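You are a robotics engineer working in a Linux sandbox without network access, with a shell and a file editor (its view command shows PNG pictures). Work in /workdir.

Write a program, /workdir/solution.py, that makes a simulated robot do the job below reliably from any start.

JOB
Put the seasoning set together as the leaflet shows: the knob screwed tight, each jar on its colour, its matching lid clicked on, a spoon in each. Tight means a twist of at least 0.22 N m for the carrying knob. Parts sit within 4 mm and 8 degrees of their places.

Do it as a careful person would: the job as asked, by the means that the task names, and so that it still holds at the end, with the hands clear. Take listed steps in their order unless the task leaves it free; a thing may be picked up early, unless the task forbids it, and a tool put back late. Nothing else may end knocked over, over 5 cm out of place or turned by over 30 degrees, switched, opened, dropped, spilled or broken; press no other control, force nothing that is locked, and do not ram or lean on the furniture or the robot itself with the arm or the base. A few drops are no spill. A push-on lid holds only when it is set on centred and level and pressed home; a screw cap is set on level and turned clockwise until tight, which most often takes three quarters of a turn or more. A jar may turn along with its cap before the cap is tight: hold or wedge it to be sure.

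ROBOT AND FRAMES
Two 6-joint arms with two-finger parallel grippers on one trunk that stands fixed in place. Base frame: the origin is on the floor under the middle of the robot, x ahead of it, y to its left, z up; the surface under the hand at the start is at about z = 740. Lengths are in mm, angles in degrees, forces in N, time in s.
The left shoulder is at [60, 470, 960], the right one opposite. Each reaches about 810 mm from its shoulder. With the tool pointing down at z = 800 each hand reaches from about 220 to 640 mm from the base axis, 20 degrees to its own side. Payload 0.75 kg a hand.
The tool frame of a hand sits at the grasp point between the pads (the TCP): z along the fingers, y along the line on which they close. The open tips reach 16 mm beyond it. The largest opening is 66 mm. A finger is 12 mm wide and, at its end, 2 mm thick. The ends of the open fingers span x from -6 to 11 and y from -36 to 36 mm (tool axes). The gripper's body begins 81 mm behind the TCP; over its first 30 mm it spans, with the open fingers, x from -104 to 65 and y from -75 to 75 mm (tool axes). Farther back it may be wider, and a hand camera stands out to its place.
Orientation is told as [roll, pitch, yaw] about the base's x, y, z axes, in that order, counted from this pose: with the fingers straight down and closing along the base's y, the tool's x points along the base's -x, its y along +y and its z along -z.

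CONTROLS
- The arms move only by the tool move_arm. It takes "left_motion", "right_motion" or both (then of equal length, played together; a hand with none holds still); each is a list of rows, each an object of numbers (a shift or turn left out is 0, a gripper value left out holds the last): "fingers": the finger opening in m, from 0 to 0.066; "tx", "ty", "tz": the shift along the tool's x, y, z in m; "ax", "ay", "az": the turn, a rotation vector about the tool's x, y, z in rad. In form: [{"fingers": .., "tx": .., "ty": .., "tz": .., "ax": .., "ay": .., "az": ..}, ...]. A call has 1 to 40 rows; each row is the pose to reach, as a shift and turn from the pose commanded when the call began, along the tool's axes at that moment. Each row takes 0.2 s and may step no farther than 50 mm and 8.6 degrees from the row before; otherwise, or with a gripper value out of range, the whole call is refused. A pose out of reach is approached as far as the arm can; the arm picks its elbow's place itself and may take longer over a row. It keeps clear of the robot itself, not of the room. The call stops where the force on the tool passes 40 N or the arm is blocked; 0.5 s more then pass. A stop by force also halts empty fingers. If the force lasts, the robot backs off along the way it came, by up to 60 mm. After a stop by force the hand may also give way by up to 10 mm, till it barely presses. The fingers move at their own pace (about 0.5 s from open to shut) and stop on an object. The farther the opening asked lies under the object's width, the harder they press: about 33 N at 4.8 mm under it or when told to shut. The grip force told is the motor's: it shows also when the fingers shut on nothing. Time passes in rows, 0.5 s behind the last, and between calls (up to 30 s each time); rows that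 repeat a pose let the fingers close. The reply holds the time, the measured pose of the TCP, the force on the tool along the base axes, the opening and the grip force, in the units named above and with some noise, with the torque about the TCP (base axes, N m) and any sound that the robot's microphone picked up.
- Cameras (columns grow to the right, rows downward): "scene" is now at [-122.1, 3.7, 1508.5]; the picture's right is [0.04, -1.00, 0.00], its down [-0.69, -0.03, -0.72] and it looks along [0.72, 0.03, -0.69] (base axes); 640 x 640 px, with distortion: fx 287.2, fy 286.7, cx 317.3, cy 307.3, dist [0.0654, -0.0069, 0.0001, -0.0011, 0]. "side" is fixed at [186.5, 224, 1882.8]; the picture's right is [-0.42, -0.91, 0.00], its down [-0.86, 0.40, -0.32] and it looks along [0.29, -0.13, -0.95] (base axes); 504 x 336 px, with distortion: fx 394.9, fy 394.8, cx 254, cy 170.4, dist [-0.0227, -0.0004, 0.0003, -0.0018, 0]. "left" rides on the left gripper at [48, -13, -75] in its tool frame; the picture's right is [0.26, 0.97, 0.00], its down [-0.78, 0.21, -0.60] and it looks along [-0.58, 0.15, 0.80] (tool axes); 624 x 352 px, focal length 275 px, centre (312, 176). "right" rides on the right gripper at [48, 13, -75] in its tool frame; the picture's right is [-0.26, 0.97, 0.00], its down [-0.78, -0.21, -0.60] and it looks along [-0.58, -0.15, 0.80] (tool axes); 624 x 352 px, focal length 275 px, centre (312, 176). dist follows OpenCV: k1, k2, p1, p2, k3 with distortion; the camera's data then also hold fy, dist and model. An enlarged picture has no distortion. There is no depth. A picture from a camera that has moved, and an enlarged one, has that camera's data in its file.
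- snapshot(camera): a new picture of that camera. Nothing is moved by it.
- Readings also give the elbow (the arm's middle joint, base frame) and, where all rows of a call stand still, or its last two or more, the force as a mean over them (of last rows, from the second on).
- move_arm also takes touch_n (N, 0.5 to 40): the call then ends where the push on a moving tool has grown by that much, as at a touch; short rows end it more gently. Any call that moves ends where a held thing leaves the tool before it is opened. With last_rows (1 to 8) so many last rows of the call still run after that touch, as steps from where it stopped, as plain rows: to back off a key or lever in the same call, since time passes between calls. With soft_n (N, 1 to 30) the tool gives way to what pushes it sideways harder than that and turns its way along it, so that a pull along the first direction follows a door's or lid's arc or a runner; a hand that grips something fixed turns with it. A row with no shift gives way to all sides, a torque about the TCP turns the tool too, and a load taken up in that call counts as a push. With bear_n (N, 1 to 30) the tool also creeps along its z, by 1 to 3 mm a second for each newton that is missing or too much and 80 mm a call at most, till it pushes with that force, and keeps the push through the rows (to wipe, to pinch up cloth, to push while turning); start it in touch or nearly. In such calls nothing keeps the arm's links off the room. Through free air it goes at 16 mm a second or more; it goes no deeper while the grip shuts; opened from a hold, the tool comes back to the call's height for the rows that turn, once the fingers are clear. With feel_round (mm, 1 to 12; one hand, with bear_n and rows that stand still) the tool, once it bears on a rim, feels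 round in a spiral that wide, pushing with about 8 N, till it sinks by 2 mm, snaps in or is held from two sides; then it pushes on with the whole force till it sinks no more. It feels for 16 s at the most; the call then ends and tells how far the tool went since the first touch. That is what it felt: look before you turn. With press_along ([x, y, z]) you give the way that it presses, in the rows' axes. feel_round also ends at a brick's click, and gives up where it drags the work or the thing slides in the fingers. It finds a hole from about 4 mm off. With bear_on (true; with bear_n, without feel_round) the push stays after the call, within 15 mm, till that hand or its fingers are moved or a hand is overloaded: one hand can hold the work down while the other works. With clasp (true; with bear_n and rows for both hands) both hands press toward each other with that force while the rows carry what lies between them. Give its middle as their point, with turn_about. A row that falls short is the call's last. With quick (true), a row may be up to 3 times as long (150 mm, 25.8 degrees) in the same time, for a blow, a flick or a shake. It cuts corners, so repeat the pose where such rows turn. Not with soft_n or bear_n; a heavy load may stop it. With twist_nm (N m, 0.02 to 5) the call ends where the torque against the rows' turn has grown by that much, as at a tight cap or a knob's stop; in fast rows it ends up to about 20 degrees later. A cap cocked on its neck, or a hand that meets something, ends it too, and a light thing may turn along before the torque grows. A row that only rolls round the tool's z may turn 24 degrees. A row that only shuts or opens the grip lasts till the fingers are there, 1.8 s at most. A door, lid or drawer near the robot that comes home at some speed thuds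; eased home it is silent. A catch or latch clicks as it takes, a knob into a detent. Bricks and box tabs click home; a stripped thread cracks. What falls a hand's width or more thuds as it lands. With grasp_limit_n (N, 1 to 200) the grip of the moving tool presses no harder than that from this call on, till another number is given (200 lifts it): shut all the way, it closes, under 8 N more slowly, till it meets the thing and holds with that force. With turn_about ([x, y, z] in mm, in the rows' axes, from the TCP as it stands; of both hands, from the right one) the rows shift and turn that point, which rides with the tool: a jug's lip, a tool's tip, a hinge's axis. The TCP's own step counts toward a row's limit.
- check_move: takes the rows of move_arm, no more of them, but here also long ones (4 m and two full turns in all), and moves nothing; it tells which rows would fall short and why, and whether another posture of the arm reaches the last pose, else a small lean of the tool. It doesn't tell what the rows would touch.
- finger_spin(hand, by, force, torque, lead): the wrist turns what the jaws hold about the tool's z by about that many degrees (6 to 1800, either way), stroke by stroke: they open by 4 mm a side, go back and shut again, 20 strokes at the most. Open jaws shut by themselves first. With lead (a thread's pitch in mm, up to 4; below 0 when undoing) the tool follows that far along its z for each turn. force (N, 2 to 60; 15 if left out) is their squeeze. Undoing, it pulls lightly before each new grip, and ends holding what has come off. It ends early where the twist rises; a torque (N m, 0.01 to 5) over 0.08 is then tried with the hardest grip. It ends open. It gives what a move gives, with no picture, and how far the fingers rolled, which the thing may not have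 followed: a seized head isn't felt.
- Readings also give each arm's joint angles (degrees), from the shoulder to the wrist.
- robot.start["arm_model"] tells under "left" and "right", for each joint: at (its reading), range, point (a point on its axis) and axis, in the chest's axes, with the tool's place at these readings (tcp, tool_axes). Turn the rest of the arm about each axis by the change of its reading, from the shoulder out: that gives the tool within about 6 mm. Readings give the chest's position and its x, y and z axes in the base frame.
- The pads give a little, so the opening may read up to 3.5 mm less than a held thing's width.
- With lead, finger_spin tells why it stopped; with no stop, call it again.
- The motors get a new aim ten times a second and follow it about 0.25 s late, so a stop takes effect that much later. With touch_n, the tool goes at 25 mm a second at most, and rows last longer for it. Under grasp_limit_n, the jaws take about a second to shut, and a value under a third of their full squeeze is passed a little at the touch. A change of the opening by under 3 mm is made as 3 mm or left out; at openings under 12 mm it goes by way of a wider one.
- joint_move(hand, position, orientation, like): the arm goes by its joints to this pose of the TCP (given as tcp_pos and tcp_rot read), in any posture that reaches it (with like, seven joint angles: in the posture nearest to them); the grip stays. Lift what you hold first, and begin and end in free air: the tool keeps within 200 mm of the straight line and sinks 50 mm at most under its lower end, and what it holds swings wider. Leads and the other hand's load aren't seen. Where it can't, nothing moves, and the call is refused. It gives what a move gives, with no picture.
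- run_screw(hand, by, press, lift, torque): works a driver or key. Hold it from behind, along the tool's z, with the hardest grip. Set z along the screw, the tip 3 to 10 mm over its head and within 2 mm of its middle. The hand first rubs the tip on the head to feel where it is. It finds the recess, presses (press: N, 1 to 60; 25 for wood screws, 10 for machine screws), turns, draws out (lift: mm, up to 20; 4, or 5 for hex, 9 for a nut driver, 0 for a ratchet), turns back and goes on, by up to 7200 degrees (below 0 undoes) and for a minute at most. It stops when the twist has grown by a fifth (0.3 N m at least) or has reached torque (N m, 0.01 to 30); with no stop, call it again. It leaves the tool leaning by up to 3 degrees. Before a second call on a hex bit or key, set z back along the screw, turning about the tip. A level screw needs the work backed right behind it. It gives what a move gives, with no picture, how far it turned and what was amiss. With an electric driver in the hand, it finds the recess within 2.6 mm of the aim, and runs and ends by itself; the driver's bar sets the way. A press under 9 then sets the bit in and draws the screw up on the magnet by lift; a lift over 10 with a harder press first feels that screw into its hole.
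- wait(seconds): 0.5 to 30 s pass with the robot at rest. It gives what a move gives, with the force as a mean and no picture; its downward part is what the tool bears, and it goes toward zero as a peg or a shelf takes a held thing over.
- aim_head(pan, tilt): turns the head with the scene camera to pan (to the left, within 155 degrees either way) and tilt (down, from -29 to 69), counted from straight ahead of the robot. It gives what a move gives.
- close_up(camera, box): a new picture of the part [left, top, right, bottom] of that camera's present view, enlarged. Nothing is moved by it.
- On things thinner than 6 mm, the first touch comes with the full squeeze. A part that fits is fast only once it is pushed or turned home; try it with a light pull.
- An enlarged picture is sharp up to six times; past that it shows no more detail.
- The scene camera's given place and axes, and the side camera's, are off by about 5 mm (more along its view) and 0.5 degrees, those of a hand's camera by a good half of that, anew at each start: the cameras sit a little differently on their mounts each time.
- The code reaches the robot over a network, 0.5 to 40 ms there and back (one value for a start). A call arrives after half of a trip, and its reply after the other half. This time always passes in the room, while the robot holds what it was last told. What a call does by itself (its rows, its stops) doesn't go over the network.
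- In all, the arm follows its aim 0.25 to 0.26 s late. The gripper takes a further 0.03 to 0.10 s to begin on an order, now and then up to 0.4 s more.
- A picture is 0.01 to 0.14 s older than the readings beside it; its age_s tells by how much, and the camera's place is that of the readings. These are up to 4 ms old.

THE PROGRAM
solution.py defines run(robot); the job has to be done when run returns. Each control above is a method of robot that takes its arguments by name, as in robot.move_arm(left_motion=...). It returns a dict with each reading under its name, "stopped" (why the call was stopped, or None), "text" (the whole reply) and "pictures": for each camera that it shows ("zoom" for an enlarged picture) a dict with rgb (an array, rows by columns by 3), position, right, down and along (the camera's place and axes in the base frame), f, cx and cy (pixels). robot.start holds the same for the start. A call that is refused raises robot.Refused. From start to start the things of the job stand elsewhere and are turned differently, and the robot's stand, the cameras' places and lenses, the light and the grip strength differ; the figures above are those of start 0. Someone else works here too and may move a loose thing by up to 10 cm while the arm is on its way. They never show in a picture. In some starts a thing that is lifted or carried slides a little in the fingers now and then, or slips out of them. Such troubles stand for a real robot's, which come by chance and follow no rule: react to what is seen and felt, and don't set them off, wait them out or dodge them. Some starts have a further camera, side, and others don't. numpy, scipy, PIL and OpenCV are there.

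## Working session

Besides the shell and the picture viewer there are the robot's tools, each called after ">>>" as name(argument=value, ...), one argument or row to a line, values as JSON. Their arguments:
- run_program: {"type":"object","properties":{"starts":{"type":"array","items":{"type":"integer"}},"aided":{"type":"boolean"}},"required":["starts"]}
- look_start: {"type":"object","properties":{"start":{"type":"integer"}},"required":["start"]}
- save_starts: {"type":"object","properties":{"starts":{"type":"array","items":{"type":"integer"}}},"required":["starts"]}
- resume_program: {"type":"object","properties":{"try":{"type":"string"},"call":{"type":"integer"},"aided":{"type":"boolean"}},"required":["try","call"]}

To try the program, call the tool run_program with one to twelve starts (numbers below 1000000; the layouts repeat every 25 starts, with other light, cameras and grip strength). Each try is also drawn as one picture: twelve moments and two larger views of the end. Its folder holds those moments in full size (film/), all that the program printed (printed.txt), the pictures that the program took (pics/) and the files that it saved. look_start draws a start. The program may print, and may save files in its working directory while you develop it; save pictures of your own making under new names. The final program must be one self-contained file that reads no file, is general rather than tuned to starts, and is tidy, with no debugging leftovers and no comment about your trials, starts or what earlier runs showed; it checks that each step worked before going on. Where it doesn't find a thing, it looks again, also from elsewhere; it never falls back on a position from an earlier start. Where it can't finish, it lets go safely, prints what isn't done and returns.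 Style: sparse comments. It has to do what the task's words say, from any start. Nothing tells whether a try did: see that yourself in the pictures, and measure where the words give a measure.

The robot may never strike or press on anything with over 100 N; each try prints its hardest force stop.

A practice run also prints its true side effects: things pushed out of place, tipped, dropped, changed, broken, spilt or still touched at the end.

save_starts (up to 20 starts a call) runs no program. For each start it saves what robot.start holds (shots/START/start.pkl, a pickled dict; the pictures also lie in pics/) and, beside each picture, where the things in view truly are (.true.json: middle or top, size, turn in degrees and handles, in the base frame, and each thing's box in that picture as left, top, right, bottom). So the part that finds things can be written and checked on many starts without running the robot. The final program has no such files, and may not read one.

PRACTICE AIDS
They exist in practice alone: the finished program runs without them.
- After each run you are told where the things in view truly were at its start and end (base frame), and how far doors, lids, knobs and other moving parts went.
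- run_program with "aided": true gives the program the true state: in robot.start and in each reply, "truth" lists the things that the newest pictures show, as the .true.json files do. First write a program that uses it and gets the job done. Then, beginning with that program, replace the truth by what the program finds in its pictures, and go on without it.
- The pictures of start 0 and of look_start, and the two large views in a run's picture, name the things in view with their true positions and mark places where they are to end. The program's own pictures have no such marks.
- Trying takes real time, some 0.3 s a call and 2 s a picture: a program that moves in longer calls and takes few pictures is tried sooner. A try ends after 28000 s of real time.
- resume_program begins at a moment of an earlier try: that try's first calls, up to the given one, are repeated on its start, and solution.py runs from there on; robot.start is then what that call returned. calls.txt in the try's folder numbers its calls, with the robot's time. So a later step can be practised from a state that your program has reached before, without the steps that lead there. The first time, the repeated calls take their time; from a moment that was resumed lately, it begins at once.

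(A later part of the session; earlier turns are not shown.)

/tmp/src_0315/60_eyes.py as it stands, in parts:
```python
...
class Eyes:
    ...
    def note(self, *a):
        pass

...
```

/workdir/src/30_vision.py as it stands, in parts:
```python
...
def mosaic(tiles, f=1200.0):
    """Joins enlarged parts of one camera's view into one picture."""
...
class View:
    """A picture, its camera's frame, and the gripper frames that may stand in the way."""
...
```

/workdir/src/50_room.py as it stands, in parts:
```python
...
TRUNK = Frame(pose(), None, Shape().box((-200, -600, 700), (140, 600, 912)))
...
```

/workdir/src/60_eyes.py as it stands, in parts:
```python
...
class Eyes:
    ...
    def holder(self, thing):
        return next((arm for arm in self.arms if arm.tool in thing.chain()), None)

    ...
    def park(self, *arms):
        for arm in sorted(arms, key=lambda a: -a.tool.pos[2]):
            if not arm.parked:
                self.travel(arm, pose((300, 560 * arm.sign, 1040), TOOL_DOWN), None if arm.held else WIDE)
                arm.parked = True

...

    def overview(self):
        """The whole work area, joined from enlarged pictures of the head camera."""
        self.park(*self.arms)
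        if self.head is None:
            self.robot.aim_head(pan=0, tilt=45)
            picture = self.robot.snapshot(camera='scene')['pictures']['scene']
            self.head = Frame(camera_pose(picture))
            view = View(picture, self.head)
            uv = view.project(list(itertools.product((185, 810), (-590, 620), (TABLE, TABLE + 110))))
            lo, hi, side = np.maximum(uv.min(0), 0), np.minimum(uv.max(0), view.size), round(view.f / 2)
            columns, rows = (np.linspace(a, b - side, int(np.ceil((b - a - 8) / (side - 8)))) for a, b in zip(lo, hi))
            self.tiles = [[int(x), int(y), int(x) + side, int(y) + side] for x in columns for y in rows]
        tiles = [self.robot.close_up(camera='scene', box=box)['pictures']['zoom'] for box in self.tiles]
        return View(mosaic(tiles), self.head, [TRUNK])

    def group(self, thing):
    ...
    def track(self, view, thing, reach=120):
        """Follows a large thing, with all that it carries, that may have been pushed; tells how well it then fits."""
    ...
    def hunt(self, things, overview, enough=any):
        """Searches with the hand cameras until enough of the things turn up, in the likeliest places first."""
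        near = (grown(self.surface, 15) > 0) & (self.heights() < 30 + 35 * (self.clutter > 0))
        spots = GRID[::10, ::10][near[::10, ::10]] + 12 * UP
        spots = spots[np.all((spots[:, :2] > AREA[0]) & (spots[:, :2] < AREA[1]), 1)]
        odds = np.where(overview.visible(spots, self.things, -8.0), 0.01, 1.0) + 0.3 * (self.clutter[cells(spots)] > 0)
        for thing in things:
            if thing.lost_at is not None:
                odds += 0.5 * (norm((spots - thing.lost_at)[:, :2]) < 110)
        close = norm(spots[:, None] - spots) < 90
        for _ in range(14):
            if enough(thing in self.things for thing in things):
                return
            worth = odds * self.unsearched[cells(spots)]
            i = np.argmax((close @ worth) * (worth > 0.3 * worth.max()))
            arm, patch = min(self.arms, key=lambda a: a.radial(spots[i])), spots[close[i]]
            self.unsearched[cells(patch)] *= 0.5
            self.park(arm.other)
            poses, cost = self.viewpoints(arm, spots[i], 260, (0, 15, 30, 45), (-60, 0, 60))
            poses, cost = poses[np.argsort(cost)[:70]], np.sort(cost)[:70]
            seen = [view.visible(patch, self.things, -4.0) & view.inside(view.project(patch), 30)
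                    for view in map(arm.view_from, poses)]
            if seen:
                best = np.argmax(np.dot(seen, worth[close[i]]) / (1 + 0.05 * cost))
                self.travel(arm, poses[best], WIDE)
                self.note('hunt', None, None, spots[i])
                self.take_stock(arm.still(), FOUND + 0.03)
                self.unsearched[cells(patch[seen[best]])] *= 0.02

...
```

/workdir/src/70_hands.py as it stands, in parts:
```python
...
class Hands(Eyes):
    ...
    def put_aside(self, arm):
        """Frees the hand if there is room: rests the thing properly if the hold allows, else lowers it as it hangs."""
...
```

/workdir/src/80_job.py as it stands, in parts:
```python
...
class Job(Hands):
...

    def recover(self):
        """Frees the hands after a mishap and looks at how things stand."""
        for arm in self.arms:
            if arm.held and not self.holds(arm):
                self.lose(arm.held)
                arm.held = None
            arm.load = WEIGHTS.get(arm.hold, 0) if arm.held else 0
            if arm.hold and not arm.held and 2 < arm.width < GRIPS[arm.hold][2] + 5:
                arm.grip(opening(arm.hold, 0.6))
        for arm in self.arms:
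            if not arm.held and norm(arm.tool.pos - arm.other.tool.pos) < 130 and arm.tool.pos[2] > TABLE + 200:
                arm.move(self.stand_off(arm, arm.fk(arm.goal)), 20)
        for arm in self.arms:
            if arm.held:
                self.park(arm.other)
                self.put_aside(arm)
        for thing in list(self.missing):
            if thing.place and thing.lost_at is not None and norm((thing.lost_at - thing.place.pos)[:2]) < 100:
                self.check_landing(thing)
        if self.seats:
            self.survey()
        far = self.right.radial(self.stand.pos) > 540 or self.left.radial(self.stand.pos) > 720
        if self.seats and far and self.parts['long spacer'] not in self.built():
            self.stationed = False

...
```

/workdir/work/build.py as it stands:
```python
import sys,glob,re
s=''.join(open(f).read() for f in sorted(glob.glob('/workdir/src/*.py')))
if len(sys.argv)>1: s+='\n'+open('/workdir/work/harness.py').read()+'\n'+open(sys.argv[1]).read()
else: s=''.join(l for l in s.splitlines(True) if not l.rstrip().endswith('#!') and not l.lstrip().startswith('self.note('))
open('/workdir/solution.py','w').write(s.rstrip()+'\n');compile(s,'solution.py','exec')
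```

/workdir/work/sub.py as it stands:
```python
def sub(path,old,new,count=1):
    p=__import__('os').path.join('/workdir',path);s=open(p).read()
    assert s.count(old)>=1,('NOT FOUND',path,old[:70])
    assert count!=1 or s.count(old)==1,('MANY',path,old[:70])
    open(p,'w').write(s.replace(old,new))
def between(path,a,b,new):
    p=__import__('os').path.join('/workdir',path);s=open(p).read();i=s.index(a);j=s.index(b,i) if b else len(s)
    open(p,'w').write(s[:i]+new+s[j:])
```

>>> run_program(
  starts=[185,186,188,189,190,192,193],
)

```text
start 185: the program ran to its end; ended at 1255 s after 779 calls; force stops 0; side effects: none; picture: runs/072_start185/film.png
truly, at the start (base frame, mm): seasoning stand base middle [547.0, -180.0, 815.0], turned 175.0 degrees; short spacer middle [361.0, 280.0, 751.0], turned 54.0 degrees; jar guard middle [470.0, 128.0, 754.0], turned -90.0 degrees; long spacer middle [411.0, -139.0, 775.0], turned 100.0 degrees; red spoon jar middle [507.0, -350.0, 775.0], turned -21.0 degrees; stopper spoon middle [349.0, 214.0, 756.0], turned -48.0 degrees; yellow spoon jar middle [379.0, -212.0, 775.0], turned 148.0 degrees; stopper spoon middle [338.0, 115.0, 755.0], turned 145.0 degrees; green spoon jar middle [308.0, -317.0, 775.0], turned 34.0 degrees; stopper spoon middle [593.0, 334.0, 755.0], turned 108.0 degrees; blue spoon jar middle [601.0, -417.0, 775.0], turned 155.0 degrees; stopper spoon middle [635.0, 47.0, 756.0], turned 177.0 degrees; carrying knob middle [368.0, -51.0, 756.0], turned 2.0 degrees; red jar lid middle [290.0, -478.0, 747.0], turned -85.0 degrees; yellow jar lid middle [680.0, -337.0, 747.0], turned -174.0 degrees; green jar lid middle [493.0, -430.0, 747.0], turned 81.0 degrees
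truly, at the end (base frame, mm): seasoning stand base middle [376.0, -106.0, 815.0], turned -128.0 degrees; jar guard middle [376.0, -105.0, 794.0], turned -129.0 degrees; long spacer middle [376.0, -105.0, 843.0], turned 115.0 degrees; red spoon jar middle [370.0, -46.0, 788.0], turned -96.0 degrees; stopper spoon middle [370.0, -47.0, 813.0], turned -8.0 degrees; yellow spoon jar middle [316.0, -112.0, 788.0], turned 148.0 degrees; stopper spoon middle [316.0, -112.0, 813.0], turned -79.0 degrees; green spoon jar middle [383.0, -166.0, 788.0], turned 73.0 degrees; stopper spoon middle [384.0, -165.0, 813.0], turned 85.0 degrees; blue spoon jar middle [436.0, -100.0, 788.0], turned -64.0 degrees; stopper spoon middle [435.0, -100.0, 813.0], turned -32.0 degrees; carrying knob middle [376.0, -106.0, 894.0], turned -29.0 degrees; red jar lid middle [370.0, -46.0, 821.0], turned 59.0 degrees; yellow jar lid middle [316.0, -112.0, 821.0], turned -137.0 degrees; green jar lid middle [383.0, -166.0, 821.0], turned 122.0 degrees; blue jar lid middle [436.0, -100.0, 821.0], turned -130.0 degrees
The set is assembled.

start 186: the program ran to its end; ended at 1284 s after 803 calls; force stops 0; side effects: none; picture: runs/072_start186/film.png
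truly, at the start (base frame, mm): seasoning stand base middle [508.0, 53.0, 815.0], turned 91.0 degrees; short spacer middle [280.0, -44.0, 751.0], turned 5.0 degrees; jar guard middle [536.0, 287.0, 754.0], turned -109.0 degrees; long spacer middle [263.0, 283.0, 775.0], turned 161.0 degrees; red spoon jar middle [628.0, -103.0, 775.0], turned 161.0 degrees; stopper spoon middle [339.0, 363.0, 756.0], turned -85.0 degrees; yellow spoon jar middle [586.0, -192.0, 775.0], turned -55.0 degrees; stopper spoon middle [574.0, 549.0, 755.0], turned -102.0 degrees; green spoon jar middle [398.0, -296.0, 775.0], turned -103.0 degrees; stopper spoon middle [281.0, 418.0, 755.0], turned -3.0 degrees; blue spoon jar middle [443.0, -176.0, 775.0], turned -88.0 degrees; stopper spoon middle [372.0, 264.0, 755.0], turned 166.0 degrees; carrying knob middle [357.0, 145.0, 756.0], turned 85.0 degrees; red jar lid middle [351.0, -8.0, 747.0], turned 78.0 degrees; yellow jar lid middle [321.0, -144.0, 747.0], turned -72.0 degrees; green jar lid middle [420.0, -379.0, 747.0], turned -74.0 degrees
truly, at the end (base frame, mm): seasoning stand base middle [380.0, -105.0, 815.0], turned 137.0 degrees; short spacer middle [380.0, -105.0, 769.0], turned -91.0 degrees; jar guard middle [379.0, -105.0, 794.0], turned 136.0 degrees; long spacer middle [380.0, -104.0, 843.0], turned 112.0 degrees; red spoon jar middle [441.0, -102.0, 788.0], turned -102.0 degrees; stopper spoon middle [379.0, -43.0, 813.0], turned -47.0 degrees; yellow spoon jar middle [379.0, -43.0, 788.0], turned -134.0 degrees; stopper spoon middle [382.0, -164.0, 813.0], turned -37.0 degrees; green spoon jar middle [320.0, -106.0, 788.0], turned -102.0 degrees; stopper spoon middle [441.0, -102.0, 813.0], turned -29.0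 degrees; blue spoon jar middle [382.0, -164.0, 788.0], turned -56.0 degrees; stopper spoon middle [319.0, -106.0, 813.0], turned -91.0 degrees; carrying knob middle [380.0, -105.0, 894.0], turned 82.0 degrees; red jar lid middle [441.0, -102.0, 821.0], turned -34.0 degrees; yellow jar lid middle [379.0, -43.0, 821.0], turned 4.0 degrees; green jar lid middle [320.0, -106.0, 821.0], turned 33.0 degrees
The set is assembled.

start 188: the program ran to its end; ended at 1207 s after 760 calls; force stops 0; side effects: none; picture: runs/072_start188/film.png
truly, at the start (base frame, mm): seasoning stand base middle [529.0, -70.0, 815.0], turned 2.0 degrees; short spacer middle [299.0, 11.0, 751.0], turned -10.0 degrees; jar guard middle [450.0, 135.0, 754.0], turned -170.0 degrees; long spacer middle [541.0, 435.0, 775.0], turned 29.0 degrees; red spoon jar middle [608.0, -243.0, 775.0], turned -1.0 degrees; stopper spoon middle [610.0, 205.0, 756.0], turned -97.0 degrees; yellow spoon jar middle [384.0, -259.0, 775.0], turned 3.0 degrees; stopper spoon middle [617.0, 386.0, 755.0], turned 133.0 degrees; green spoon jar middle [298.0, -333.0, 775.0], turned -35.0 degrees; stopper spoon middle [597.0, 95.0, 756.0], turned 42.0 degrees; blue spoon jar middle [505.0, -228.0, 775.0], turned -120.0 degrees; stopper spoon middle [281.0, 402.0, 755.0], turned -30.0 degrees; carrying knob middle [249.0, 92.0, 756.0], turned 98.0 degrees; red jar lid middle [374.0, -76.0, 747.0], turned 3.0 degrees; yellow jar lid middle [425.0, -364.0, 747.0], turned 4.0 degrees; green jar lid middle [287.0, -95.0, 747.0], turned 79.0 degrees
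truly, at the end (base frame, mm): seasoning stand base middle [391.0, -126.0, 815.0], turned 54.0 degrees; jar guard middle [391.0, -126.0, 794.0], turned -127.0 degrees; long spacer middle [391.0, -126.0, 843.0], turned -63.0 degrees; red spoon jar middle [400.0, -186.0, 788.0], turned 30.0 degrees; stopper spoon middle [331.0, -134.0, 813.0], turned -75.0 degrees; yellow spoon jar middle [452.0, -118.0, 788.0], turned 147.0 degrees; stopper spoon middle [452.0, -118.0, 813.0], turned 31.0 degrees; green spoon jar middle [382.0, -66.0, 788.0], turned -132.0 degrees; stopper spoon middle [381.0, -66.0, 813.0], turned 56.0 degrees; blue spoon jar middle [332.0, -134.0, 788.0], turned -97.0 degrees; stopper spoon middle [400.0, -186.0, 813.0], turned 93.0 degrees; carrying knob middle [391.0, -126.0, 894.0], turned 63.0 degrees; red jar lid middle [400.0, -186.0, 821.0], turned 13.0 degrees; yellow jar lid middle [452.0, -118.0, 821.0], turned -57.0 degrees; green jar lid middle [382.0, -66.0, 821.0], turned 155.0 degrees; blue jar lid middle [332.0, -134.0, 821.0], turned 49.0 degrees
The set is assembled.

start 189: the program ran to its end; ended at 1360 s after 827 calls; force stops 0; side effects: none; picture: runs/072_start189/film.png
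truly, at the start (base frame, mm): seasoning stand base middle [504.0, -57.0, 815.0], turned -88.0 degrees; short spacer middle [269.0, 307.0, 751.0], turned -89.0 degrees; jar guard middle [495.0, 179.0, 754.0], turned -91.0 degrees; long spacer middle [307.0, 262.0, 775.0], turned 35.0 degrees; red spoon jar middle [289.0, -98.0, 775.0], turned -165.0 degrees; stopper spoon middle [586.0, 330.0, 755.0], turned -172.0 degrees; yellow spoon jar middle [322.0, -396.0, 775.0], turned 52.0 degrees; stopper spoon middle [409.0, 396.0, 755.0], turned -133.0 degrees; green spoon jar middle [386.0, -231.0, 775.0], turned -160.0 degrees; stopper spoon middle [634.0, 231.0, 756.0], turned 73.0 degrees; blue spoon jar middle [536.0, -313.0, 775.0], turned -161.0 degrees; stopper spoon middle [617.0, 145.0, 755.0], turned -2.0 degrees; carrying knob middle [370.0, 221.0, 756.0], turned -94.0 degrees; red jar lid middle [285.0, -258.0, 747.0], turned 1.0 degrees; yellow jar lid middle [446.0, -443.0, 747.0], turned 63.0 degrees; green jar lid middle [646.0, -126.0, 747.0], turned 168.0 degrees
truly, at the end (base frame, mm): seasoning stand base middle [390.0, -114.0, 815.0], turned -48.0 degrees; short spacer middle [390.0, -114.0, 769.0], turned -137.0 degrees; jar guard middle [389.0, -114.0, 794.0], turned 131.0 degrees; long spacer middle [390.0, -114.0, 843.0], turned 6.0 degrees; red spoon jar middle [329.0, -110.0, 788.0], turned 144.0 degrees; stopper spoon middle [386.0, -174.0, 813.0], turned 44.0 degrees; yellow spoon jar middle [385.0, -174.0, 788.0], turned 106.0 degrees; stopper spoon middle [330.0, -110.0, 813.0], turned -105.0 degrees; green spoon jar middle [451.0, -118.0, 788.0], turned -48.0 degrees; stopper spoon middle [450.0, -118.0, 813.0], turned 21.0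 degrees; blue spoon jar middle [393.0, -52.0, 788.0], turned 121.0 degrees; stopper spoon middle [394.0, -52.0, 813.0], turned 54.0 degrees; carrying knob middle [390.0, -114.0, 894.0], turned -174.0 degrees; red jar lid middle [329.0, -110.0, 821.0], turned 169.0 degrees; yellow jar lid middle [385.0, -174.0, 821.0], turned 97.0 degrees; green jar lid middle [451.0, -118.0, 821.0], turned -106.0 degrees
Trouble with red jar: the right arm did not get through: stopped in row 6 (right hand): the held thing left the tool; the commanded pose is now the measured one.
The set is assembled.

start 190: the program ran to its end; ended at 1298 s after 795 calls; force stops 0; side effects: none; picture: runs/072_start190/film.png
truly, at the start (base frame, mm): seasoning stand base middle [529.0, -40.0, 815.0], turned -169.0 degrees; short spacer middle [261.0, 117.0, 748.0], turned -97.0 degrees; jar guard middle [495.0, 175.0, 754.0], turned -87.0 degrees; long spacer middle [498.0, 430.0, 775.0], turned 38.0 degrees; red spoon jar middle [551.0, -194.0, 775.0], turned -93.0 degrees; stopper spoon middle [360.0, 233.0, 755.0], turned -29.0 degrees; yellow spoon jar middle [638.0, -214.0, 775.0], turned 142.0 degrees; stopper spoon middle [628.0, 339.0, 755.0], turned 51.0 degrees; green spoon jar middle [546.0, -313.0, 775.0], turned -75.0 degrees; stopper spoon middle [630.0, 90.0, 755.0], turned -86.0 degrees; blue spoon jar middle [406.0, -324.0, 775.0], turned -90.0 degrees; stopper spoon middle [584.0, 322.0, 755.0], turned 18.0 degrees; carrying knob middle [306.0, -60.0, 756.0], turned -157.0 degrees; red jar lid middle [331.0, -183.0, 747.0], turned 16.0 degrees; yellow jar lid middle [298.0, -341.0, 747.0], turned -52.0 degrees; green jar lid middle [370.0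, -467.0, 747.0], turned 62.0 degrees
truly, at the end (base frame, mm): seasoning stand base middle [375.0, -99.0, 815.0], turned -136.0 degrees; short spacer middle [374.0, -100.0, 769.0], turned -114.0 degrees; jar guard middle [375.0, -100.0, 794.0], turned -138.0 degrees; long spacer middle [375.0, -99.0, 843.0], turned -72.0 degrees; red spoon jar middle [378.0, -38.0, 788.0], turned 175.0 degrees; stopper spoon middle [378.0, -39.0, 813.0], turned 10.0 degrees; yellow spoon jar middle [315.0, -97.0, 788.0], turned -144.0 degrees; stopper spoon middle [372.0, -161.0, 813.0], turned 71.0 degrees; green spoon jar middle [372.0, -160.0, 788.0], turned -27.0 degrees; stopper spoon middle [437.0, -102.0, 813.0], turned 25.0 degrees; blue spoon jar middle [436.0, -102.0, 788.0], turned 43.0 degrees; stopper spoon middle [314.0, -97.0, 813.0], turned 90.0 degrees; carrying knob middle [375.0, -99.0, 894.0], turned 176.0 degrees; red jar lid middle [378.0, -38.0, 821.0], turned -97.0 degrees; yellow jar lid middle [315.0, -97.0, 821.0], turned -53.0 degrees; green jar lid middle [372.0, -160.0, 821.0], turned 14.0 degrees
The set is assembled.

start 192: the program ran to its end; ended at 1235 s after 778 calls; force stops 0; side effects: none; picture: runs/072_start192/film.png
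truly, at the start (base frame, mm): seasoning stand base middle [582.0, -77.0, 815.0], turned 173.0 degrees; short spacer middle [365.0, -122.0, 751.0], turned 37.0 degrees; jar guard middle [548.0, 115.0, 754.0], turned -92.0 degrees; long spacer middle [688.0, 313.0, 775.0], turned 23.0 degrees; red spoon jar middle [677.0, -387.0, 775.0], turned 86.0 degrees; stopper spoon middle [322.0, 232.0, 755.0], turned -119.0 degrees; yellow spoon jar middle [624.0, -233.0, 775.0], turned 34.0 degrees; stopper spoon middle [417.0, 170.0, 755.0], turned -11.0 degrees; green spoon jar middle [442.0, -185.0, 775.0], turned -166.0 degrees; stopper spoon middle [504.0, 370.0, 756.0], turned -141.0 degrees; blue spoon jar middle [389.0, -393.0, 775.0], turned -66.0 degrees; stopper spoon middle [325.0, 303.0, 755.0], turned -38.0 degrees; carrying knob middle [568.0, -347.0, 756.0], turned 152.0 degrees; red jar lid middle [426.0, -311.0, 747.0], turned 14.0 degrees; yellow jar lid middle [375.0, -500.0, 747.0], turned -125.0 degrees; green jar lid middle [404.0, -56.0, 747.0], turned 14.0 degrees
truly, at the end (base frame, mm): seasoning stand base middle [396.0, -108.0, 815.0], turned -179.0 degrees; short spacer middle [396.0, -108.0, 769.0], turned 15.0 degrees; jar guard middle [396.0, -108.0, 794.0], turned -180.0 degrees; long spacer middle [396.0, -108.0, 843.0], turned -18.0 degrees; red spoon jar middle [439.0, -64.0, 788.0], turned -19.0 degrees; stopper spoon middle [352.0, -67.0, 813.0], turned 3.0 degrees; yellow spoon jar middle [352.0, -66.0, 788.0], turned 12.0 degrees; stopper spoon middle [354.0, -150.0, 813.0], turned -12.0 degrees; green spoon jar middle [354.0, -151.0, 788.0], turned -159.0 degrees; stopper spoon middle [439.0, -150.0, 813.0], turned -112.0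 degrees; blue spoon jar middle [439.0, -150.0, 788.0], turned 24.0 degrees; stopper spoon middle [439.0, -63.0, 813.0], turned 139.0 degrees; carrying knob middle [396.0, -108.0, 894.0], turned -140.0 degrees; red jar lid middle [439.0, -64.0, 821.0], turned -173.0 degrees; yellow jar lid middle [352.0, -66.0, 821.0], turned 18.0 degrees; green jar lid middle [354.0, -151.0, 821.0], turned -9.0 degrees
Trouble with moving the stand: the right arm did not get through: stopped in row 14 (right hand): the held thing left the tool; the commanded pose is now the measured one.
The set is assembled.

start 193: the program ran to its end; ended at 1338 s after 812 calls; force stops 0; side effects: none; picture: runs/072_start193/film.png
truly, at the start (base frame, mm): seasoning stand base middle [592.0, -99.0, 815.0], turned 179.0 degrees; short spacer middle [494.0, 356.0, 751.0], turned 81.0 degrees; jar guard middle [567.0, 109.0, 754.0], turned 177.0 degrees; long spacer middle [312.0, 10.0, 775.0], turned 36.0 degrees; red spoon jar middle [746.0, -346.0, 775.0], turned 33.0 degrees; stopper spoon middle [588.0, 380.0, 755.0], turned 85.0 degrees; yellow spoon jar middle [385.0, -56.0, 775.0], turned 96.0 degrees; stopper spoon middle [380.0, 236.0, 755.0], turned -154.0 degrees; green spoon jar middle [530.0, -374.0, 775.0], turned -123.0 degrees; stopper spoon middle [433.0, 124.0, 755.0], turned -83.0 degrees; blue spoon jar middle [687.0, -461.0, 775.0], turned -128.0 degrees; stopper spoon middle [317.0, 302.0, 756.0], turned 144.0 degrees; carrying knob middle [452.0, -210.0, 756.0], turned 140.0 degrees; red jar lid middle [556.0, -239.0, 747.0], turned 108.0 degrees; yellow jar lid middle [334.0, -333.0, 747.0], turned 25.0 degrees; green jar lid middle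 [372.0, -145.0, 747.0], turned -174.0 degrees
truly, at the end (base frame, mm): seasoning stand base middle [395.0, -112.0, 815.0], turned 175.0 degrees; short spacer middle [395.0, -113.0, 769.0], turned 160.0 degrees; jar guard middle [395.0, -112.0, 794.0], turned 174.0 degrees; long spacer middle [394.0, -113.0, 843.0], turned 30.0 degrees; red spoon jar middle [442.0, -72.0, 788.0], turned -47.0 degrees; stopper spoon middle [348.0, -152.0, 813.0], turned -23.0 degrees; yellow spoon jar middle [354.0, -65.0, 788.0], turned 32.0 degrees; stopper spoon middle [354.0, -66.0, 813.0], turned 14.0 degrees; green spoon jar middle [348.0, -152.0, 788.0], turned -90.0 degrees; stopper spoon middle [435.0, -158.0, 813.0], turned -113.0 degrees; blue spoon jar middle [435.0, -158.0, 788.0], turned -42.0 degrees; stopper spoon middle [442.0, -72.0, 813.0], turned -101.0 degrees; carrying knob middle [395.0, -112.0, 894.0], turned 82.0 degrees; red jar lid middle [442.0, -72.0, 821.0], turned -76.0 degrees; yellow jar lid middle [354.0, -65.0, 821.0], turned 81.0 degrees; green jar lid middle [348.0, -152.0, 821.0], turned -71.0 degrees
Trouble with spoon in the yellow jar: the fingers missed the spoon.
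The set is assembled.
```

```bash
cd /workdir && cmp solution.py /tmp/clean_1720.py && cp solution.py work/final_1720.py && cat > solution.py <<'E'
def run(robot):
    for key in ('t', 'right_tcp_pos', 'right_tcp_rot', 'right_ft_force', 'stopped'):
        print(key, robot.start.get(key))
E
sed -n 100,138p runs/071_start179/calls.txt | tr '\n' ';'; grep -h -i "twist\|tight" runs/068*/log.txt | head -20
```

```text
100 171.2 s move_arm;101 171.2 s snapshot;102 175.8 s move_arm;103 175.8 s snapshot;104 177.4 s move_arm;105 178.1 s move_arm;106 179.0 s move_arm;107 180.1 s move_arm;108 181.2 s move_arm;109 184.9 s move_arm;110 184.9 s close_up;111 185.0 s close_up;112 185.0 s close_up;113 185.0 s close_up;114 185.0 s close_up;115 185.0 s close_up;116 185.0 s close_up;117 185.0 s close_up;118 190.8 s move_arm;119 190.8 s snapshot;120 192.0 s move_arm;121 192.0 s snapshot;122 193.4 s move_arm;123 194.3 s move_arm;124 195.0 s move_arm;125 196.1 s move_arm;126 196.1 s snapshot;127 201.9 s move_arm;128 201.9 s snapshot;129 203.4 s move_arm;130 204.1 s move_arm;131 205.0 s move_arm;132 206.1 s move_arm;133 207.6 s move_arm;134 212.6 s move_arm;135 218.0 s move_arm;136 218.0 s snapshot;137 219.2 s move_arm;138 219.2 s snapshot;[370] twists [0.   0.27 0.27 0.22 0.28 0.34 0.38 0.44] [-1.9 -0.  -0.4] 32.2
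[331] twists [0.   0.31 0.38 0.29 0.24 0.35 0.47] [-2.9 -0.2 -1.1] 32.2
[384] twists [ 0.   0.3  0.3 22.3 24.6 28.1] [-0.2  0.3 -0.3] 32.2
[351] twists [0.   0.26 0.18 0.14 0.14 0.15 0.26 0.32 0.28 0.41 0.51] [-2.1 -0.4 -9.8] 30.8
```

>>> resume_program(
  try="071_start179",
  call=143,
)

```text
start 179: the program ran to its end; ended at 223 s after 0 calls; force stops 0; side effects: cruet short is still touched; picture: runs/073_start179/film.png
truly, at the start (base frame, mm): seasoning stand base middle [480.0, -90.0, 815.0], turned -90.0 degrees; short spacer middle [460.0, 190.0, 751.0], turned 69.0 degrees; jar guard middle [595.0, 115.0, 754.0], turned 165.0 degrees; long spacer middle [337.0, -138.0, 775.0], turned -130.0 degrees; red spoon jar middle [653.0, -273.0, 775.0], turned -83.0 degrees; stopper spoon middle [372.0, 110.0, 755.0], turned 37.0 degrees; yellow spoon jar middle [607.0, -446.0, 775.0], turned -14.0 degrees; stopper spoon middle [432.0, 37.0, 755.0], turned -151.0 degrees; green spoon jar middle [382.0, -500.0, 775.0], turned 92.0 degrees; stopper spoon middle [421.0, 121.0, 756.0], turned -168.0 degrees; blue spoon jar middle [543.0, -268.0, 775.0], turned -23.0 degrees; stopper spoon middle [395.0, 358.0, 755.0], turned -154.0 degrees; carrying knob middle [311.0, 0.0, 756.0], turned -66.0 degrees; red jar lid middle [363.0, -263.0, 747.0], turned 134.0 degrees; yellow jar lid middle [368.0, -375.0, 747.0], turned -135.0 degrees; green jar lid middle [634.0, -145.0, 747.0], turned -116.0 degrees
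truly, at the end (base frame, mm): seasoning stand base middle [411.0, -163.0, 815.0], turned -43.0 degrees; short spacer middle [270.0, -19.0, 772.0], turned 14.0 degrees; jar guard middle [595.0, 115.0, 754.0], turned 165.0 degrees; long spacer middle [464.0, -277.0, 775.0], turned -160.0 degrees; red spoon jar middle [653.0, -273.0, 775.0], turned -83.0 degrees; stopper spoon middle [372.0, 110.0, 755.0], turned 37.0 degrees; yellow spoon jar middle [607.0, -446.0, 775.0], turned -14.0 degrees; stopper spoon middle [432.0, 37.0, 755.0], turned -151.0 degrees; green spoon jar middle [382.0, -500.0, 775.0], turned 92.0 degrees; stopper spoon middle [421.0, 121.0, 756.0], turned -168.0 degrees; blue spoon jar middle [543.0, -268.0, 775.0], turned -23.0 degrees; stopper spoon middle [395.0, 358.0, 755.0], turned -154.0 degrees; carrying knob middle [311.0, 0.0, 756.0], turned -66.0 degrees; red jar lid middle [310.0, -292.0, 747.0], turned 134.0 degrees; yellow jar lid middle [368.0, -375.0, 747.0], turned -135.0 degrees; green jar lid middle [634.0, -145.0, 747.0], turned -116.0 degrees
t 223.2
right_tcp_pos [275.5, -22.5, 782.4]
right_tcp_rot [-0.5, 2.5, 35.6]
right_ft_force [0.8, 0.6, -6.0]
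stopped None
```

>>> resume_program(
  try="071_start179",
  call=147,
)

```text
start 179: the program ran to its end; ended at 232 s after 0 calls; force stops 0; side effects: cruet short is still touched; picture: runs/074_start179/film.png
truly, at the start (base frame, mm): seasoning stand base middle [480.0, -90.0, 815.0], turned -90.0 degrees; short spacer middle [460.0, 190.0, 751.0], turned 69.0 degrees; jar guard middle [595.0, 115.0, 754.0], turned 165.0 degrees; long spacer middle [337.0, -138.0, 775.0], turned -130.0 degrees; red spoon jar middle [653.0, -273.0, 775.0], turned -83.0 degrees; stopper spoon middle [372.0, 110.0, 755.0], turned 37.0 degrees; yellow spoon jar middle [607.0, -446.0, 775.0], turned -14.0 degrees; stopper spoon middle [432.0, 37.0, 755.0], turned -151.0 degrees; green spoon jar middle [382.0, -500.0, 775.0], turned 92.0 degrees; stopper spoon middle [421.0, 121.0, 756.0], turned -168.0 degrees; blue spoon jar middle [543.0, -268.0, 775.0], turned -23.0 degrees; stopper spoon middle [395.0, 358.0, 755.0], turned -154.0 degrees; carrying knob middle [311.0, 0.0, 756.0], turned -66.0 degrees; red jar lid middle [363.0, -263.0, 747.0], turned 134.0 degrees; yellow jar lid middle [368.0, -375.0, 747.0], turned -135.0 degrees; green jar lid middle [634.0, -145.0, 747.0], turned -116.0 degrees
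truly, at the end (base frame, mm): seasoning stand base middle [411.0, -163.0, 815.0], turned -43.0 degrees; short spacer middle [389.0, -115.0, 929.0], turned 24.0 degrees; jar guard middle [595.0, 115.0, 754.0], turned 165.0 degrees; long spacer middle [464.0, -277.0, 775.0], turned -160.0 degrees; red spoon jar middle [653.0, -273.0, 775.0], turned -83.0 degrees; stopper spoon middle [372.0, 110.0, 755.0], turned 37.0 degrees; yellow spoon jar middle [607.0, -446.0, 775.0], turned -14.0 degrees; stopper spoon middle [432.0, 37.0, 755.0], turned -151.0 degrees; green spoon jar middle [382.0, -500.0, 775.0], turned 92.0 degrees; stopper spoon middle [421.0, 121.0, 756.0], turned -168.0 degrees; blue spoon jar middle [543.0, -268.0, 775.0], turned -23.0 degrees; stopper spoon middle [395.0, 358.0, 755.0], turned -154.0 degrees; carrying knob middle [311.0, 0.0, 756.0], turned -66.0 degrees; red jar lid middle [310.0, -292.0, 747.0], turned 134.0 degrees; yellow jar lid middle [368.0, -375.0, 747.0], turned -135.0 degrees; green jar lid middle [634.0, -145.0, 747.0], turned -116.0 degrees
t 231.6
right_tcp_pos [391.7, -117.5, 939.7]
right_tcp_rot [0.6, 1.0, 46.0]
right_ft_force [7.5, 7.2, -1.3]
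stopped None
```

>>> resume_program(
  try="071_start179",
  call=149,
)

```text
start 179: the program ran to its end; ended at 237 s after 0 calls; force stops 0; side effects: cruet short is still touched; picture: runs/075_start179/film.png
truly, at the start (base frame, mm): seasoning stand base middle [480.0, -90.0, 815.0], turned -90.0 degrees; short spacer middle [460.0, 190.0, 751.0], turned 69.0 degrees; jar guard middle [595.0, 115.0, 754.0], turned 165.0 degrees; long spacer middle [337.0, -138.0, 775.0], turned -130.0 degrees; red spoon jar middle [653.0, -273.0, 775.0], turned -83.0 degrees; stopper spoon middle [372.0, 110.0, 755.0], turned 37.0 degrees; yellow spoon jar middle [607.0, -446.0, 775.0], turned -14.0 degrees; stopper spoon middle [432.0, 37.0, 755.0], turned -151.0 degrees; green spoon jar middle [382.0, -500.0, 775.0], turned 92.0 degrees; stopper spoon middle [421.0, 121.0, 756.0], turned -168.0 degrees; blue spoon jar middle [543.0, -268.0, 775.0], turned -23.0 degrees; stopper spoon middle [395.0, 358.0, 755.0], turned -154.0 degrees; carrying knob middle [311.0, 0.0, 756.0], turned -66.0 degrees; red jar lid middle [363.0, -263.0, 747.0], turned 134.0 degrees; yellow jar lid middle [368.0, -375.0, 747.0], turned -135.0 degrees; green jar lid middle [634.0, -145.0, 747.0], turned -116.0 degrees
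truly, at the end (base frame, mm): seasoning stand base middle [411.0, -163.0, 815.0], turned -43.0 degrees; short spacer middle [388.0, -115.0, 930.0], turned 24.0 degrees; jar guard middle [595.0, 115.0, 754.0], turned 165.0 degrees; long spacer middle [464.0, -277.0, 775.0], turned -160.0 degrees; red spoon jar middle [653.0, -273.0, 775.0], turned -83.0 degrees; stopper spoon middle [372.0, 110.0, 755.0], turned 37.0 degrees; yellow spoon jar middle [607.0, -446.0, 775.0], turned -14.0 degrees; stopper spoon middle [432.0, 37.0, 755.0], turned -151.0 degrees; green spoon jar middle [382.0, -500.0, 775.0], turned 92.0 degrees; stopper spoon middle [421.0, 121.0, 756.0], turned -168.0 degrees; blue spoon jar middle [543.0, -268.0, 775.0], turned -23.0 degrees; stopper spoon middle [395.0, 358.0, 755.0], turned -154.0 degrees; carrying knob middle [311.0, 0.0, 756.0], turned -66.0 degrees; red jar lid middle [310.0, -292.0, 747.0], turned 134.0 degrees; yellow jar lid middle [368.0, -375.0, 747.0], turned -135.0 degrees; green jar lid middle [634.0, -145.0, 747.0], turned -116.0 degrees
t 237.4
right_tcp_pos [391.4, -117.9, 940.7]
right_tcp_rot [0.6, 0.9, 46.0]
right_ft_force [5.6, 6.6, -2.6]
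stopped None
```

```bash
cd /workdir && cp work/final_1720.py solution.py
```

```text
(no output)
```

```bash
cd /workdir && cmp solution.py /tmp/clean_1720.py && echo restored; grep -n -B6 -A6 "22.3 24.6" runs/068*/log.txt | cut -c1-200; grep -n "twists" src/80_job.py | cut -c1-220; grep -h "twists" runs/06[0-8]*/log.txt | cut -c1-140 | head -60
```

```text
restored
runs/068_start41/log.txt-230-[360] centred [-0.6  0.2  1.1]
runs/068_start41/log.txt-231-[364] STOP stopped in row 28 (right hand): the torque grew by the amount asked; the commanded pose is now the measured one
runs/068_start41/log.txt-232-[364] stroke 1.0 -0.19 79 6.2 [0. 0. 0.]
runs/068_start41/log.txt-233-   true stand [ 388. -107.    7.] est [ 394.  -105.8]
runs/068_start41/log.txt-234-[373] knob 0.67 0.82 0.76 0.61 0.0 [  0.2  -0.5 137.6] -0.2
runs/068_start41/log.txt-235-[376] centred [-0.2 -0.2 -0.1]
runs/068_start41/log.txt:236:[384] twists [ 0.   0.3  0.3 22.3 24.6 28.1] [-0.2  0.3 -0.3] 32.2
runs/068_start41/log.txt-237-[384] stroke 0.1 0.49 -144 7.2 [-0.2  0.3 -0.3]
runs/068_start41/log.txt-238-[389] inspect knob 0.74 0.86 0.75 0.64 0.75 [-0.1 -0.7  0.6  0.2 -0.6  0. ]
runs/068_start41/log.txt-239-== knob call 389 t=642.3 real=585 incalls=456
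runs/068_start41/log.txt-240-[389] fetch red jar None
runs/068_start41/log.txt-241-[389] relocate red jar right jar 13.2
runs/068_start41/log.txt-242-[395] sight red jar 0.73 [ 0.   1.6 -0.3]
343:        arm, twists = self.right, [0]
344:        while max(twists) < TIGHT and len(twists) < 16:
346:            twists.append(arm.twist)
347:        self.note('twists', None, None, np.round(twists, 2), arm.miss().round(1), arm.width)
348:        return max(twists)
[359] twists [0.   0.21 0.27 0.36 0.33 0.33 0.14 0.26 0.35 0.44] [-2.7  0.  -2.1] 32.3
[337] twists [0.   0.22 0.28 0.37 0.45] [-0.1 -0.4 -0.9] 32.2
[354] twists [0.   0.25 0.32 0.31 0.44] [1.7 0.7 0.5] 32.2
[422] twists [0.   0.31 0.32 0.29 0.19 0.33 0.37 0.45] [-0.9 -0.2 -3.2] 32.2
[360] twists [ 0.   0.3  0.4 21.2 24.1 25.8] [-2.7  0.2 -1.8] 32.5
[374] twists [ 0.   0.3  0.4 17.2 20.6 24.6] [-0.3 -1.4 -0.5] 32.2
[388] twists [0.   0.26 0.34 0.4  0.38 0.36 0.45] [-1.  -0.1 -0.4] 32.2
[357] twists [0.   0.33 0.39 0.48] [ 0.2 -2.6 -0.9] 32.4
[333] twists [0.   0.23 0.25 0.3  0.38 0.35 0.29 0.25 0.4  0.47] [-2.2  0.5 -1. ] 32.4
[381] twists [0.   0.25 0.33 0.29 0.43] [-1.9 -0.7 -3.1] 32.2
[328] twists [0.   0.27 0.33 0.28 0.33 0.35 0.46] [-2.9 -1.7 -1.5] 32.2
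[327] twists [0.   0.39 0.39 0.48] [-0.5 -0.6 -0.3] 32.1
[346] twists [0.   0.23 0.3  0.36 0.48] [ 0.7 -0.   0.5] 32.4
[354] twists [0.   0.24 0.24 0.29 0.31 0.37 0.41 0.44] [-1.7 -0.4 -1.7] 32.5
[358] twists [0.   0.24 0.32 0.42 0.43 0.42 0.45] [-0.8 -1.3 -0.2] 32.5
[366] twists [ 0.   0.2  0.3 19.5 22.9 24.6] [-0.2 -0.9  0.4] 32.2
[649] twists [0.   0.31 0.34 0.42 0.51] [-0.5 -0.5 -0.6] 32.2
[420] twists [ 0.   0.3  0.3 17.2 21.8 26.4] [-0.6 -0.1 -0.3] 32.3
[449] twists [0.   0.25 0.32 0.34 0.29 0.22 0.37 0.44] [-1.1 -0.2 -2.3] 32.2
[361] twists [ 0.   0.2  0.2 21.8 24.6 28.6] [-1.2 -0.2 -0.4] 32.3
[369] twists [0.   0.22 0.29 0.32 0.32 0.39 0.44] [-1.   0.2 -3. ] 32.3
[377] twists [0.   0.2  0.3  0.31 0.33 0.39 0.5 ] [-0.9 -0.5 -1. ] 32.5
[366] twists [0.   0.25 0.28 0.4  0.49] [-1.7 -0.4  0. ] 32.2
[370] twists [0.   0.27 0.27 0.22 0.28 0.34 0.38 0.44] [-1.9 -0.  -0.4] 32.2
[331] twists [0.   0.31 0.38 0.29 0.24 0.35 0.47] [-2.9 -0.2 -1.1] 32.2
[384] twists [ 0.   0.3  0.3 22.3 24.6 28.1] [-0.2  0.3 -0.3] 32.2
[351] twists [0.   0.26 0.18 0.14 0.14 0.15 0.26 0.32 0.28 0.41 0.51] [-2.1 -0.4 -9.8] 30.8
```

```bash
cd /workdir && cp -r src /tmp/src_bak_1900 && python3 - <<'E'
import sys
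sys.path.insert(0,'/workdir/work')
from sub import *
sub('/workdir/src/60_eyes.py','''    def overview(self):
        """The whole work area, joined from enlarged pictures of the head camera."""
        self.park(*self.arms)
        if self.head is None:''','''    def overview(self, unobstructed=True):
        """The whole work area, joined from enlarged pictures of the head camera."""
        if unobstructed:
            self.park(*self.arms)
        if self.head is None:''')
sub('/workdir/src/60_eyes.py','''        return View(mosaic(tiles), self.head, [TRUNK])
''','''        return View(mosaic(tiles), self.head, [TRUNK, *self.left.body, *self.right.body])
''') if 0 else None
sub('/workdir/src/80_job.py','''    def recover(self):
''','''    def check_stand(self):
        """Sees past the arms whether the stand has been pushed."""
        stand, last = self.stand, self.stand.T
        if stand in self.things and not self.holder(stand) and self.track(self.overview(False), stand) < 0.55:
            self.note('stand unclear', None, None, (stand.T - last)[:3, 3].round(1))
            stand.T = last
        self.note('stand checked', None, None, (stand.T - last)[:3, 3].round(1))

    def recover(self):
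''')
sub('/workdir/src/80_job.py','''                self.park(arm.other)
                self.put_aside(arm)
''','''                self.park(arm.other)
                self.check_stand()
                self.put_aside(arm)
''')
E
diff -r src /tmp/src_bak_1900; cat work/e12.py; python3 work/build.py work/e12.py; grep -n "overview" work/*.py | grep -v "^work/o\|final_" | head
```

```text
diff -r src/60_eyes.py /tmp/src_bak_1900/60_eyes.py
108c108
<     def overview(self, unobstructed=True):
---
>     def overview(self):
110,111c110
<         if unobstructed:
<             self.park(*self.arms)
---
>         self.park(*self.arms)
diff -r src/80_job.py /tmp/src_bak_1900/80_job.py
462,469d461
<     def check_stand(self):
<         """Sees past the arms whether the stand has been pushed."""
<         stand, last = self.stand, self.stand.T
<         if stand in self.things and not self.holder(stand) and self.track(self.overview(False), stand) < 0.55:
<             self.note('stand unclear', None, None, (stand.T - last)[:3, 3].round(1))
<             stand.T = last
<         self.note('stand checked', None, None, (stand.T - last)[:3, 3].round(1))
< 
485d476
<                 self.check_stand()
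def experiment(robot):
    job=Job(Counted(robot));done=job.assemble();job.withdraw();print('done' if done else [n for n,_ in job.steps()],f'real {time.time()-T0:.0f}')
work/sol_a.py:954:def carve(overview, views, things):
work/sol_a.py:956:    points, tables = GRID[::2, ::2], {view: bare_table(view) for view in [overview, *views]}
work/sol_a.py:962:    bare = empty(points, [overview])
work/sol_a.py:964:    odd = (sample(overview.colours['clear'], overview.project(points)) > 0.9) & (cv2.erode(surface, np.ones((5, 5))) > 0)
work/sol_a.py:966:    odd[odd] = overview.visible(points[odd], things, -9.0, glass=False)
work/sol_a.py:1072:    def overview(self):
work/sol_a.py:1107:        view = self.overview()
work/sol_a.py:1118:    def hunt(self, things, overview):
work/sol_a.py:1123:        worth = np.where(overview.visible(spots, self.things, -8.0), 0.01, 1.0)
work/sol_a.py:1163:    def solve_offsets(self, sightings, overview):
```

>>> run_program(
  starts=[179,21,177],
  aided=true,
)

```text
start 179: the program ran to its end; ended at 1227 s after 768 calls; force stops 0; side effects: none; picture: runs/076_start179/film.png
truly, at the start (base frame, mm): seasoning stand base middle [480.0, -90.0, 815.0], turned -90.0 degrees; short spacer middle [460.0, 190.0, 751.0], turned 69.0 degrees; jar guard middle [595.0, 115.0, 754.0], turned 165.0 degrees; long spacer middle [337.0, -138.0, 775.0], turned -130.0 degrees; red spoon jar middle [653.0, -273.0, 775.0], turned -83.0 degrees; stopper spoon middle [372.0, 110.0, 755.0], turned 37.0 degrees; yellow spoon jar middle [607.0, -446.0, 775.0], turned -14.0 degrees; stopper spoon middle [432.0, 37.0, 755.0], turned -151.0 degrees; green spoon jar middle [382.0, -500.0, 775.0], turned 92.0 degrees; stopper spoon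 middle [421.0, 121.0, 756.0], turned -168.0 degrees; blue spoon jar middle [543.0, -268.0, 775.0], turned -23.0 degrees; stopper spoon middle [395.0, 358.0, 755.0], turned -154.0 degrees; carrying knob middle [311.0, 0.0, 756.0], turned -66.0 degrees; red jar lid middle [363.0, -263.0, 747.0], turned 134.0 degrees; yellow jar lid middle [368.0, -375.0, 747.0], turned -135.0 degrees; green jar lid middle [634.0, -145.0, 747.0], turned -116.0 degrees
truly, at the end (base frame, mm): seasoning stand base middle [386.0, -125.0, 815.0], turned -45.0 degrees; short spacer middle [386.0, -125.0, 769.0], turned 22.0 degrees; jar guard middle [386.0, -125.0, 794.0], turned 134.0 degrees; long spacer middle [386.0, -125.0, 843.0], turned 125.0 degrees; red spoon jar middle [324.0, -124.0, 788.0], turned -50.0 degrees; stopper spoon middle [384.0, -185.0, 813.0], turned 74.0 degrees; yellow spoon jar middle [385.0, -185.0, 788.0], turned 48.0 degrees; stopper spoon middle [386.0, -63.0, 813.0], turned -36.0 degrees; green spoon jar middle [448.0, -125.0, 788.0], turned -110.0 degrees; stopper spoon middle [448.0, -124.0, 813.0], turned -73.0 degrees; blue spoon jar middle [386.0, -63.0, 788.0], turned -104.0 degrees; stopper spoon middle [325.0, -124.0, 813.0], turned -54.0 degrees; carrying knob middle [386.0, -125.0, 894.0], turned -162.0 degrees; red jar lid middle [324.0, -124.0, 821.0], turned -68.0 degrees; yellow jar lid middle [385.0, -185.0, 821.0], turned -90.0 degrees; green jar lid middle [448.0, -125.0, 821.0], turned -18.0 degrees
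Trouble with spoon in the red jar: the fingers missed the spoon.
  [568] done real 1034

start 21: the program ran to its end; ended at 1294 s after 795 calls; force stops 0; side effects: none; picture: runs/076_start21/film.png
truly, at the start (base frame, mm): seasoning stand base middle [573.0, 8.0, 815.0], turned -97.0 degrees; short spacer middle [427.0, 4.0, 751.0], turned -89.0 degrees; jar guard middle [551.0, 215.0, 754.0], turned -85.0 degrees; long spacer middle [369.0, 6.0, 775.0], turned -56.0 degrees; red spoon jar middle [375.0, -69.0, 775.0], turned 80.0 degrees; stopper spoon middle [581.0, 459.0, 755.0], turned -146.0 degrees; yellow spoon jar middle [440.0, -384.0, 775.0], turned -105.0 degrees; stopper spoon middle [426.0, 268.0, 755.0], turned 128.0 degrees; green spoon jar middle [641.0, -164.0, 775.0], turned 75.0 degrees; stopper spoon middle [414.0, 464.0, 756.0], turned 84.0 degrees; blue spoon jar middle [484.0, -190.0, 775.0], turned -173.0 degrees; stopper spoon middle [535.0, 468.0, 755.0], turned 31.0 degrees; carrying knob middle [426.0, 81.0, 756.0], turned 46.0 degrees; red jar lid middle [628.0, -283.0, 747.0], turned 158.0 degrees; yellow jar lid middle [395.0, -156.0, 747.0], turned -179.0 degrees; green jar lid middle [354.0, -248.0, 747.0], turned -87.0 degrees
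truly, at the end (base frame, mm): seasoning stand base middle [411.0, -129.0, 815.0], turned -33.0 degrees; short spacer middle [410.0, -129.0, 769.0], turned -109.0 degrees; jar guard middle [411.0, -128.0, 794.0], turned -33.0 degrees; long spacer middle [411.0, -128.0, 843.0], turned -59.0 degrees; red spoon jar middle [352.0, -141.0, 788.0], turned 46.0 degrees; stopper spoon middle [398.0, -69.0, 813.0], turned -21.0 degrees; yellow spoon jar middle [423.0, -187.0, 788.0], turned -85.0 degrees; stopper spoon middle [422.0, -188.0, 813.0], turned 3.0 degrees; green spoon jar middle [471.0, -115.0, 788.0], turned 171.0 degrees; stopper spoon middle [353.0, -141.0, 813.0], turned -9.0 degrees; blue spoon jar middle [397.0, -69.0, 788.0], turned 132.0 degrees; stopper spoon middle [471.0, -116.0, 813.0], turned 41.0 degrees; carrying knob middle [411.0, -129.0, 894.0], turned 35.0 degrees; red jar lid middle [352.0, -141.0, 821.0], turned -167.0 degrees; yellow jar lid middle [423.0, -187.0, 821.0], turned -175.0 degrees; green jar lid middle [471.0, -115.0, 821.0], turned -45.0 degrees
done real 1131

start 177: the program ran to its end; ended at 1371 s after 865 calls; force stops 0; side effects: none; picture: runs/076_start177/film.png
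truly, at the start (base frame, mm): seasoning stand base middle [524.0, 28.0, 815.0], turned 85.0 degrees; short spacer middle [359.0, 131.0, 751.0], turned 134.0 degrees; jar guard middle [474.0, 301.0, 754.0], turned -90.0 degrees; long spacer middle [617.0, 330.0, 775.0], turned -145.0 degrees; red spoon jar middle [519.0, -160.0, 775.0], turned -54.0 degrees; stopper spoon middle [373.0, 441.0, 786.0], turned 121.0 degrees; yellow spoon jar middle [362.0, -178.0, 775.0], turned -22.0 degrees; stopper spoon middle [364.0, 489.0, 755.0], turned -170.0 degrees; green spoon jar middle [631.0, -276.0, 775.0], turned -104.0 degrees; stopper spoon middle [551.0, 171.0, 755.0], turned -10.0 degrees; blue spoon jar middle [361.0, -346.0, 775.0], turned -176.0 degrees; stopper spoon middle [353.0, 377.0, 755.0], turned 83.0 degrees; carrying knob middle [294.0, 130.0, 756.0], turned -174.0 degrees; red jar lid middle [292.0, -2.0, 747.0], turned 179.0 degrees; yellow jar lid middle [481.0, -313.0, 747.0], turned -86.0 degrees; green jar lid middle [387.0, -82.0, 747.0], turned -103.0 degrees
truly, at the end (base frame, mm): seasoning stand base middle [384.0, -109.0, 815.0], turned 132.0 degrees; jar guard middle [383.0, -109.0, 794.0], turned 131.0 degrees; long spacer middle [383.0, -109.0, 843.0], turned -129.0 degrees; red spoon jar middle [443.0, -113.0, 788.0], turned 116.0 degrees; stopper spoon middle [387.0, -49.0, 813.0], turned -119.0 degrees; yellow spoon jar middle [388.0, -49.0, 788.0], turned 177.0 degrees; stopper spoon middle [324.0, -104.0, 813.0], turned -89.0 degrees; green spoon jar middle [324.0, -105.0, 788.0], turned -90.0 degrees; stopper spoon middle [380.0, -169.0, 813.0], turned -49.0 degrees; blue spoon jar middle [380.0, -168.0, 788.0], turned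 -141.0 degrees; stopper spoon middle [443.0, -114.0, 813.0], turned 1.0 degrees; carrying knob middle [384.0, -109.0, 894.0], turned 151.0 degrees; red jar lid middle [443.0, -113.0, 821.0], turned -118.0 degrees; yellow jar lid middle [388.0, -49.0, 821.0], turned -163.0 degrees; green jar lid middle [324.0, -105.0, 821.0], turned -120.0 degrees; blue jar lid middle [380.0, -168.0, 821.0], turned 115.0 degrees
[115] STOP stopped in row 8 (right hand): the held thing left the tool; the commanded pose is now the
Trouble with moving the stand: the right arm did not get through: stopped in row 8 (right hand): the held thing left the tool; the commanded pose is now the measured one.
  [116] Trouble with spoon in the yellow jar: the spoon cannot be put down as it is held.
  [680] done real 1177
```

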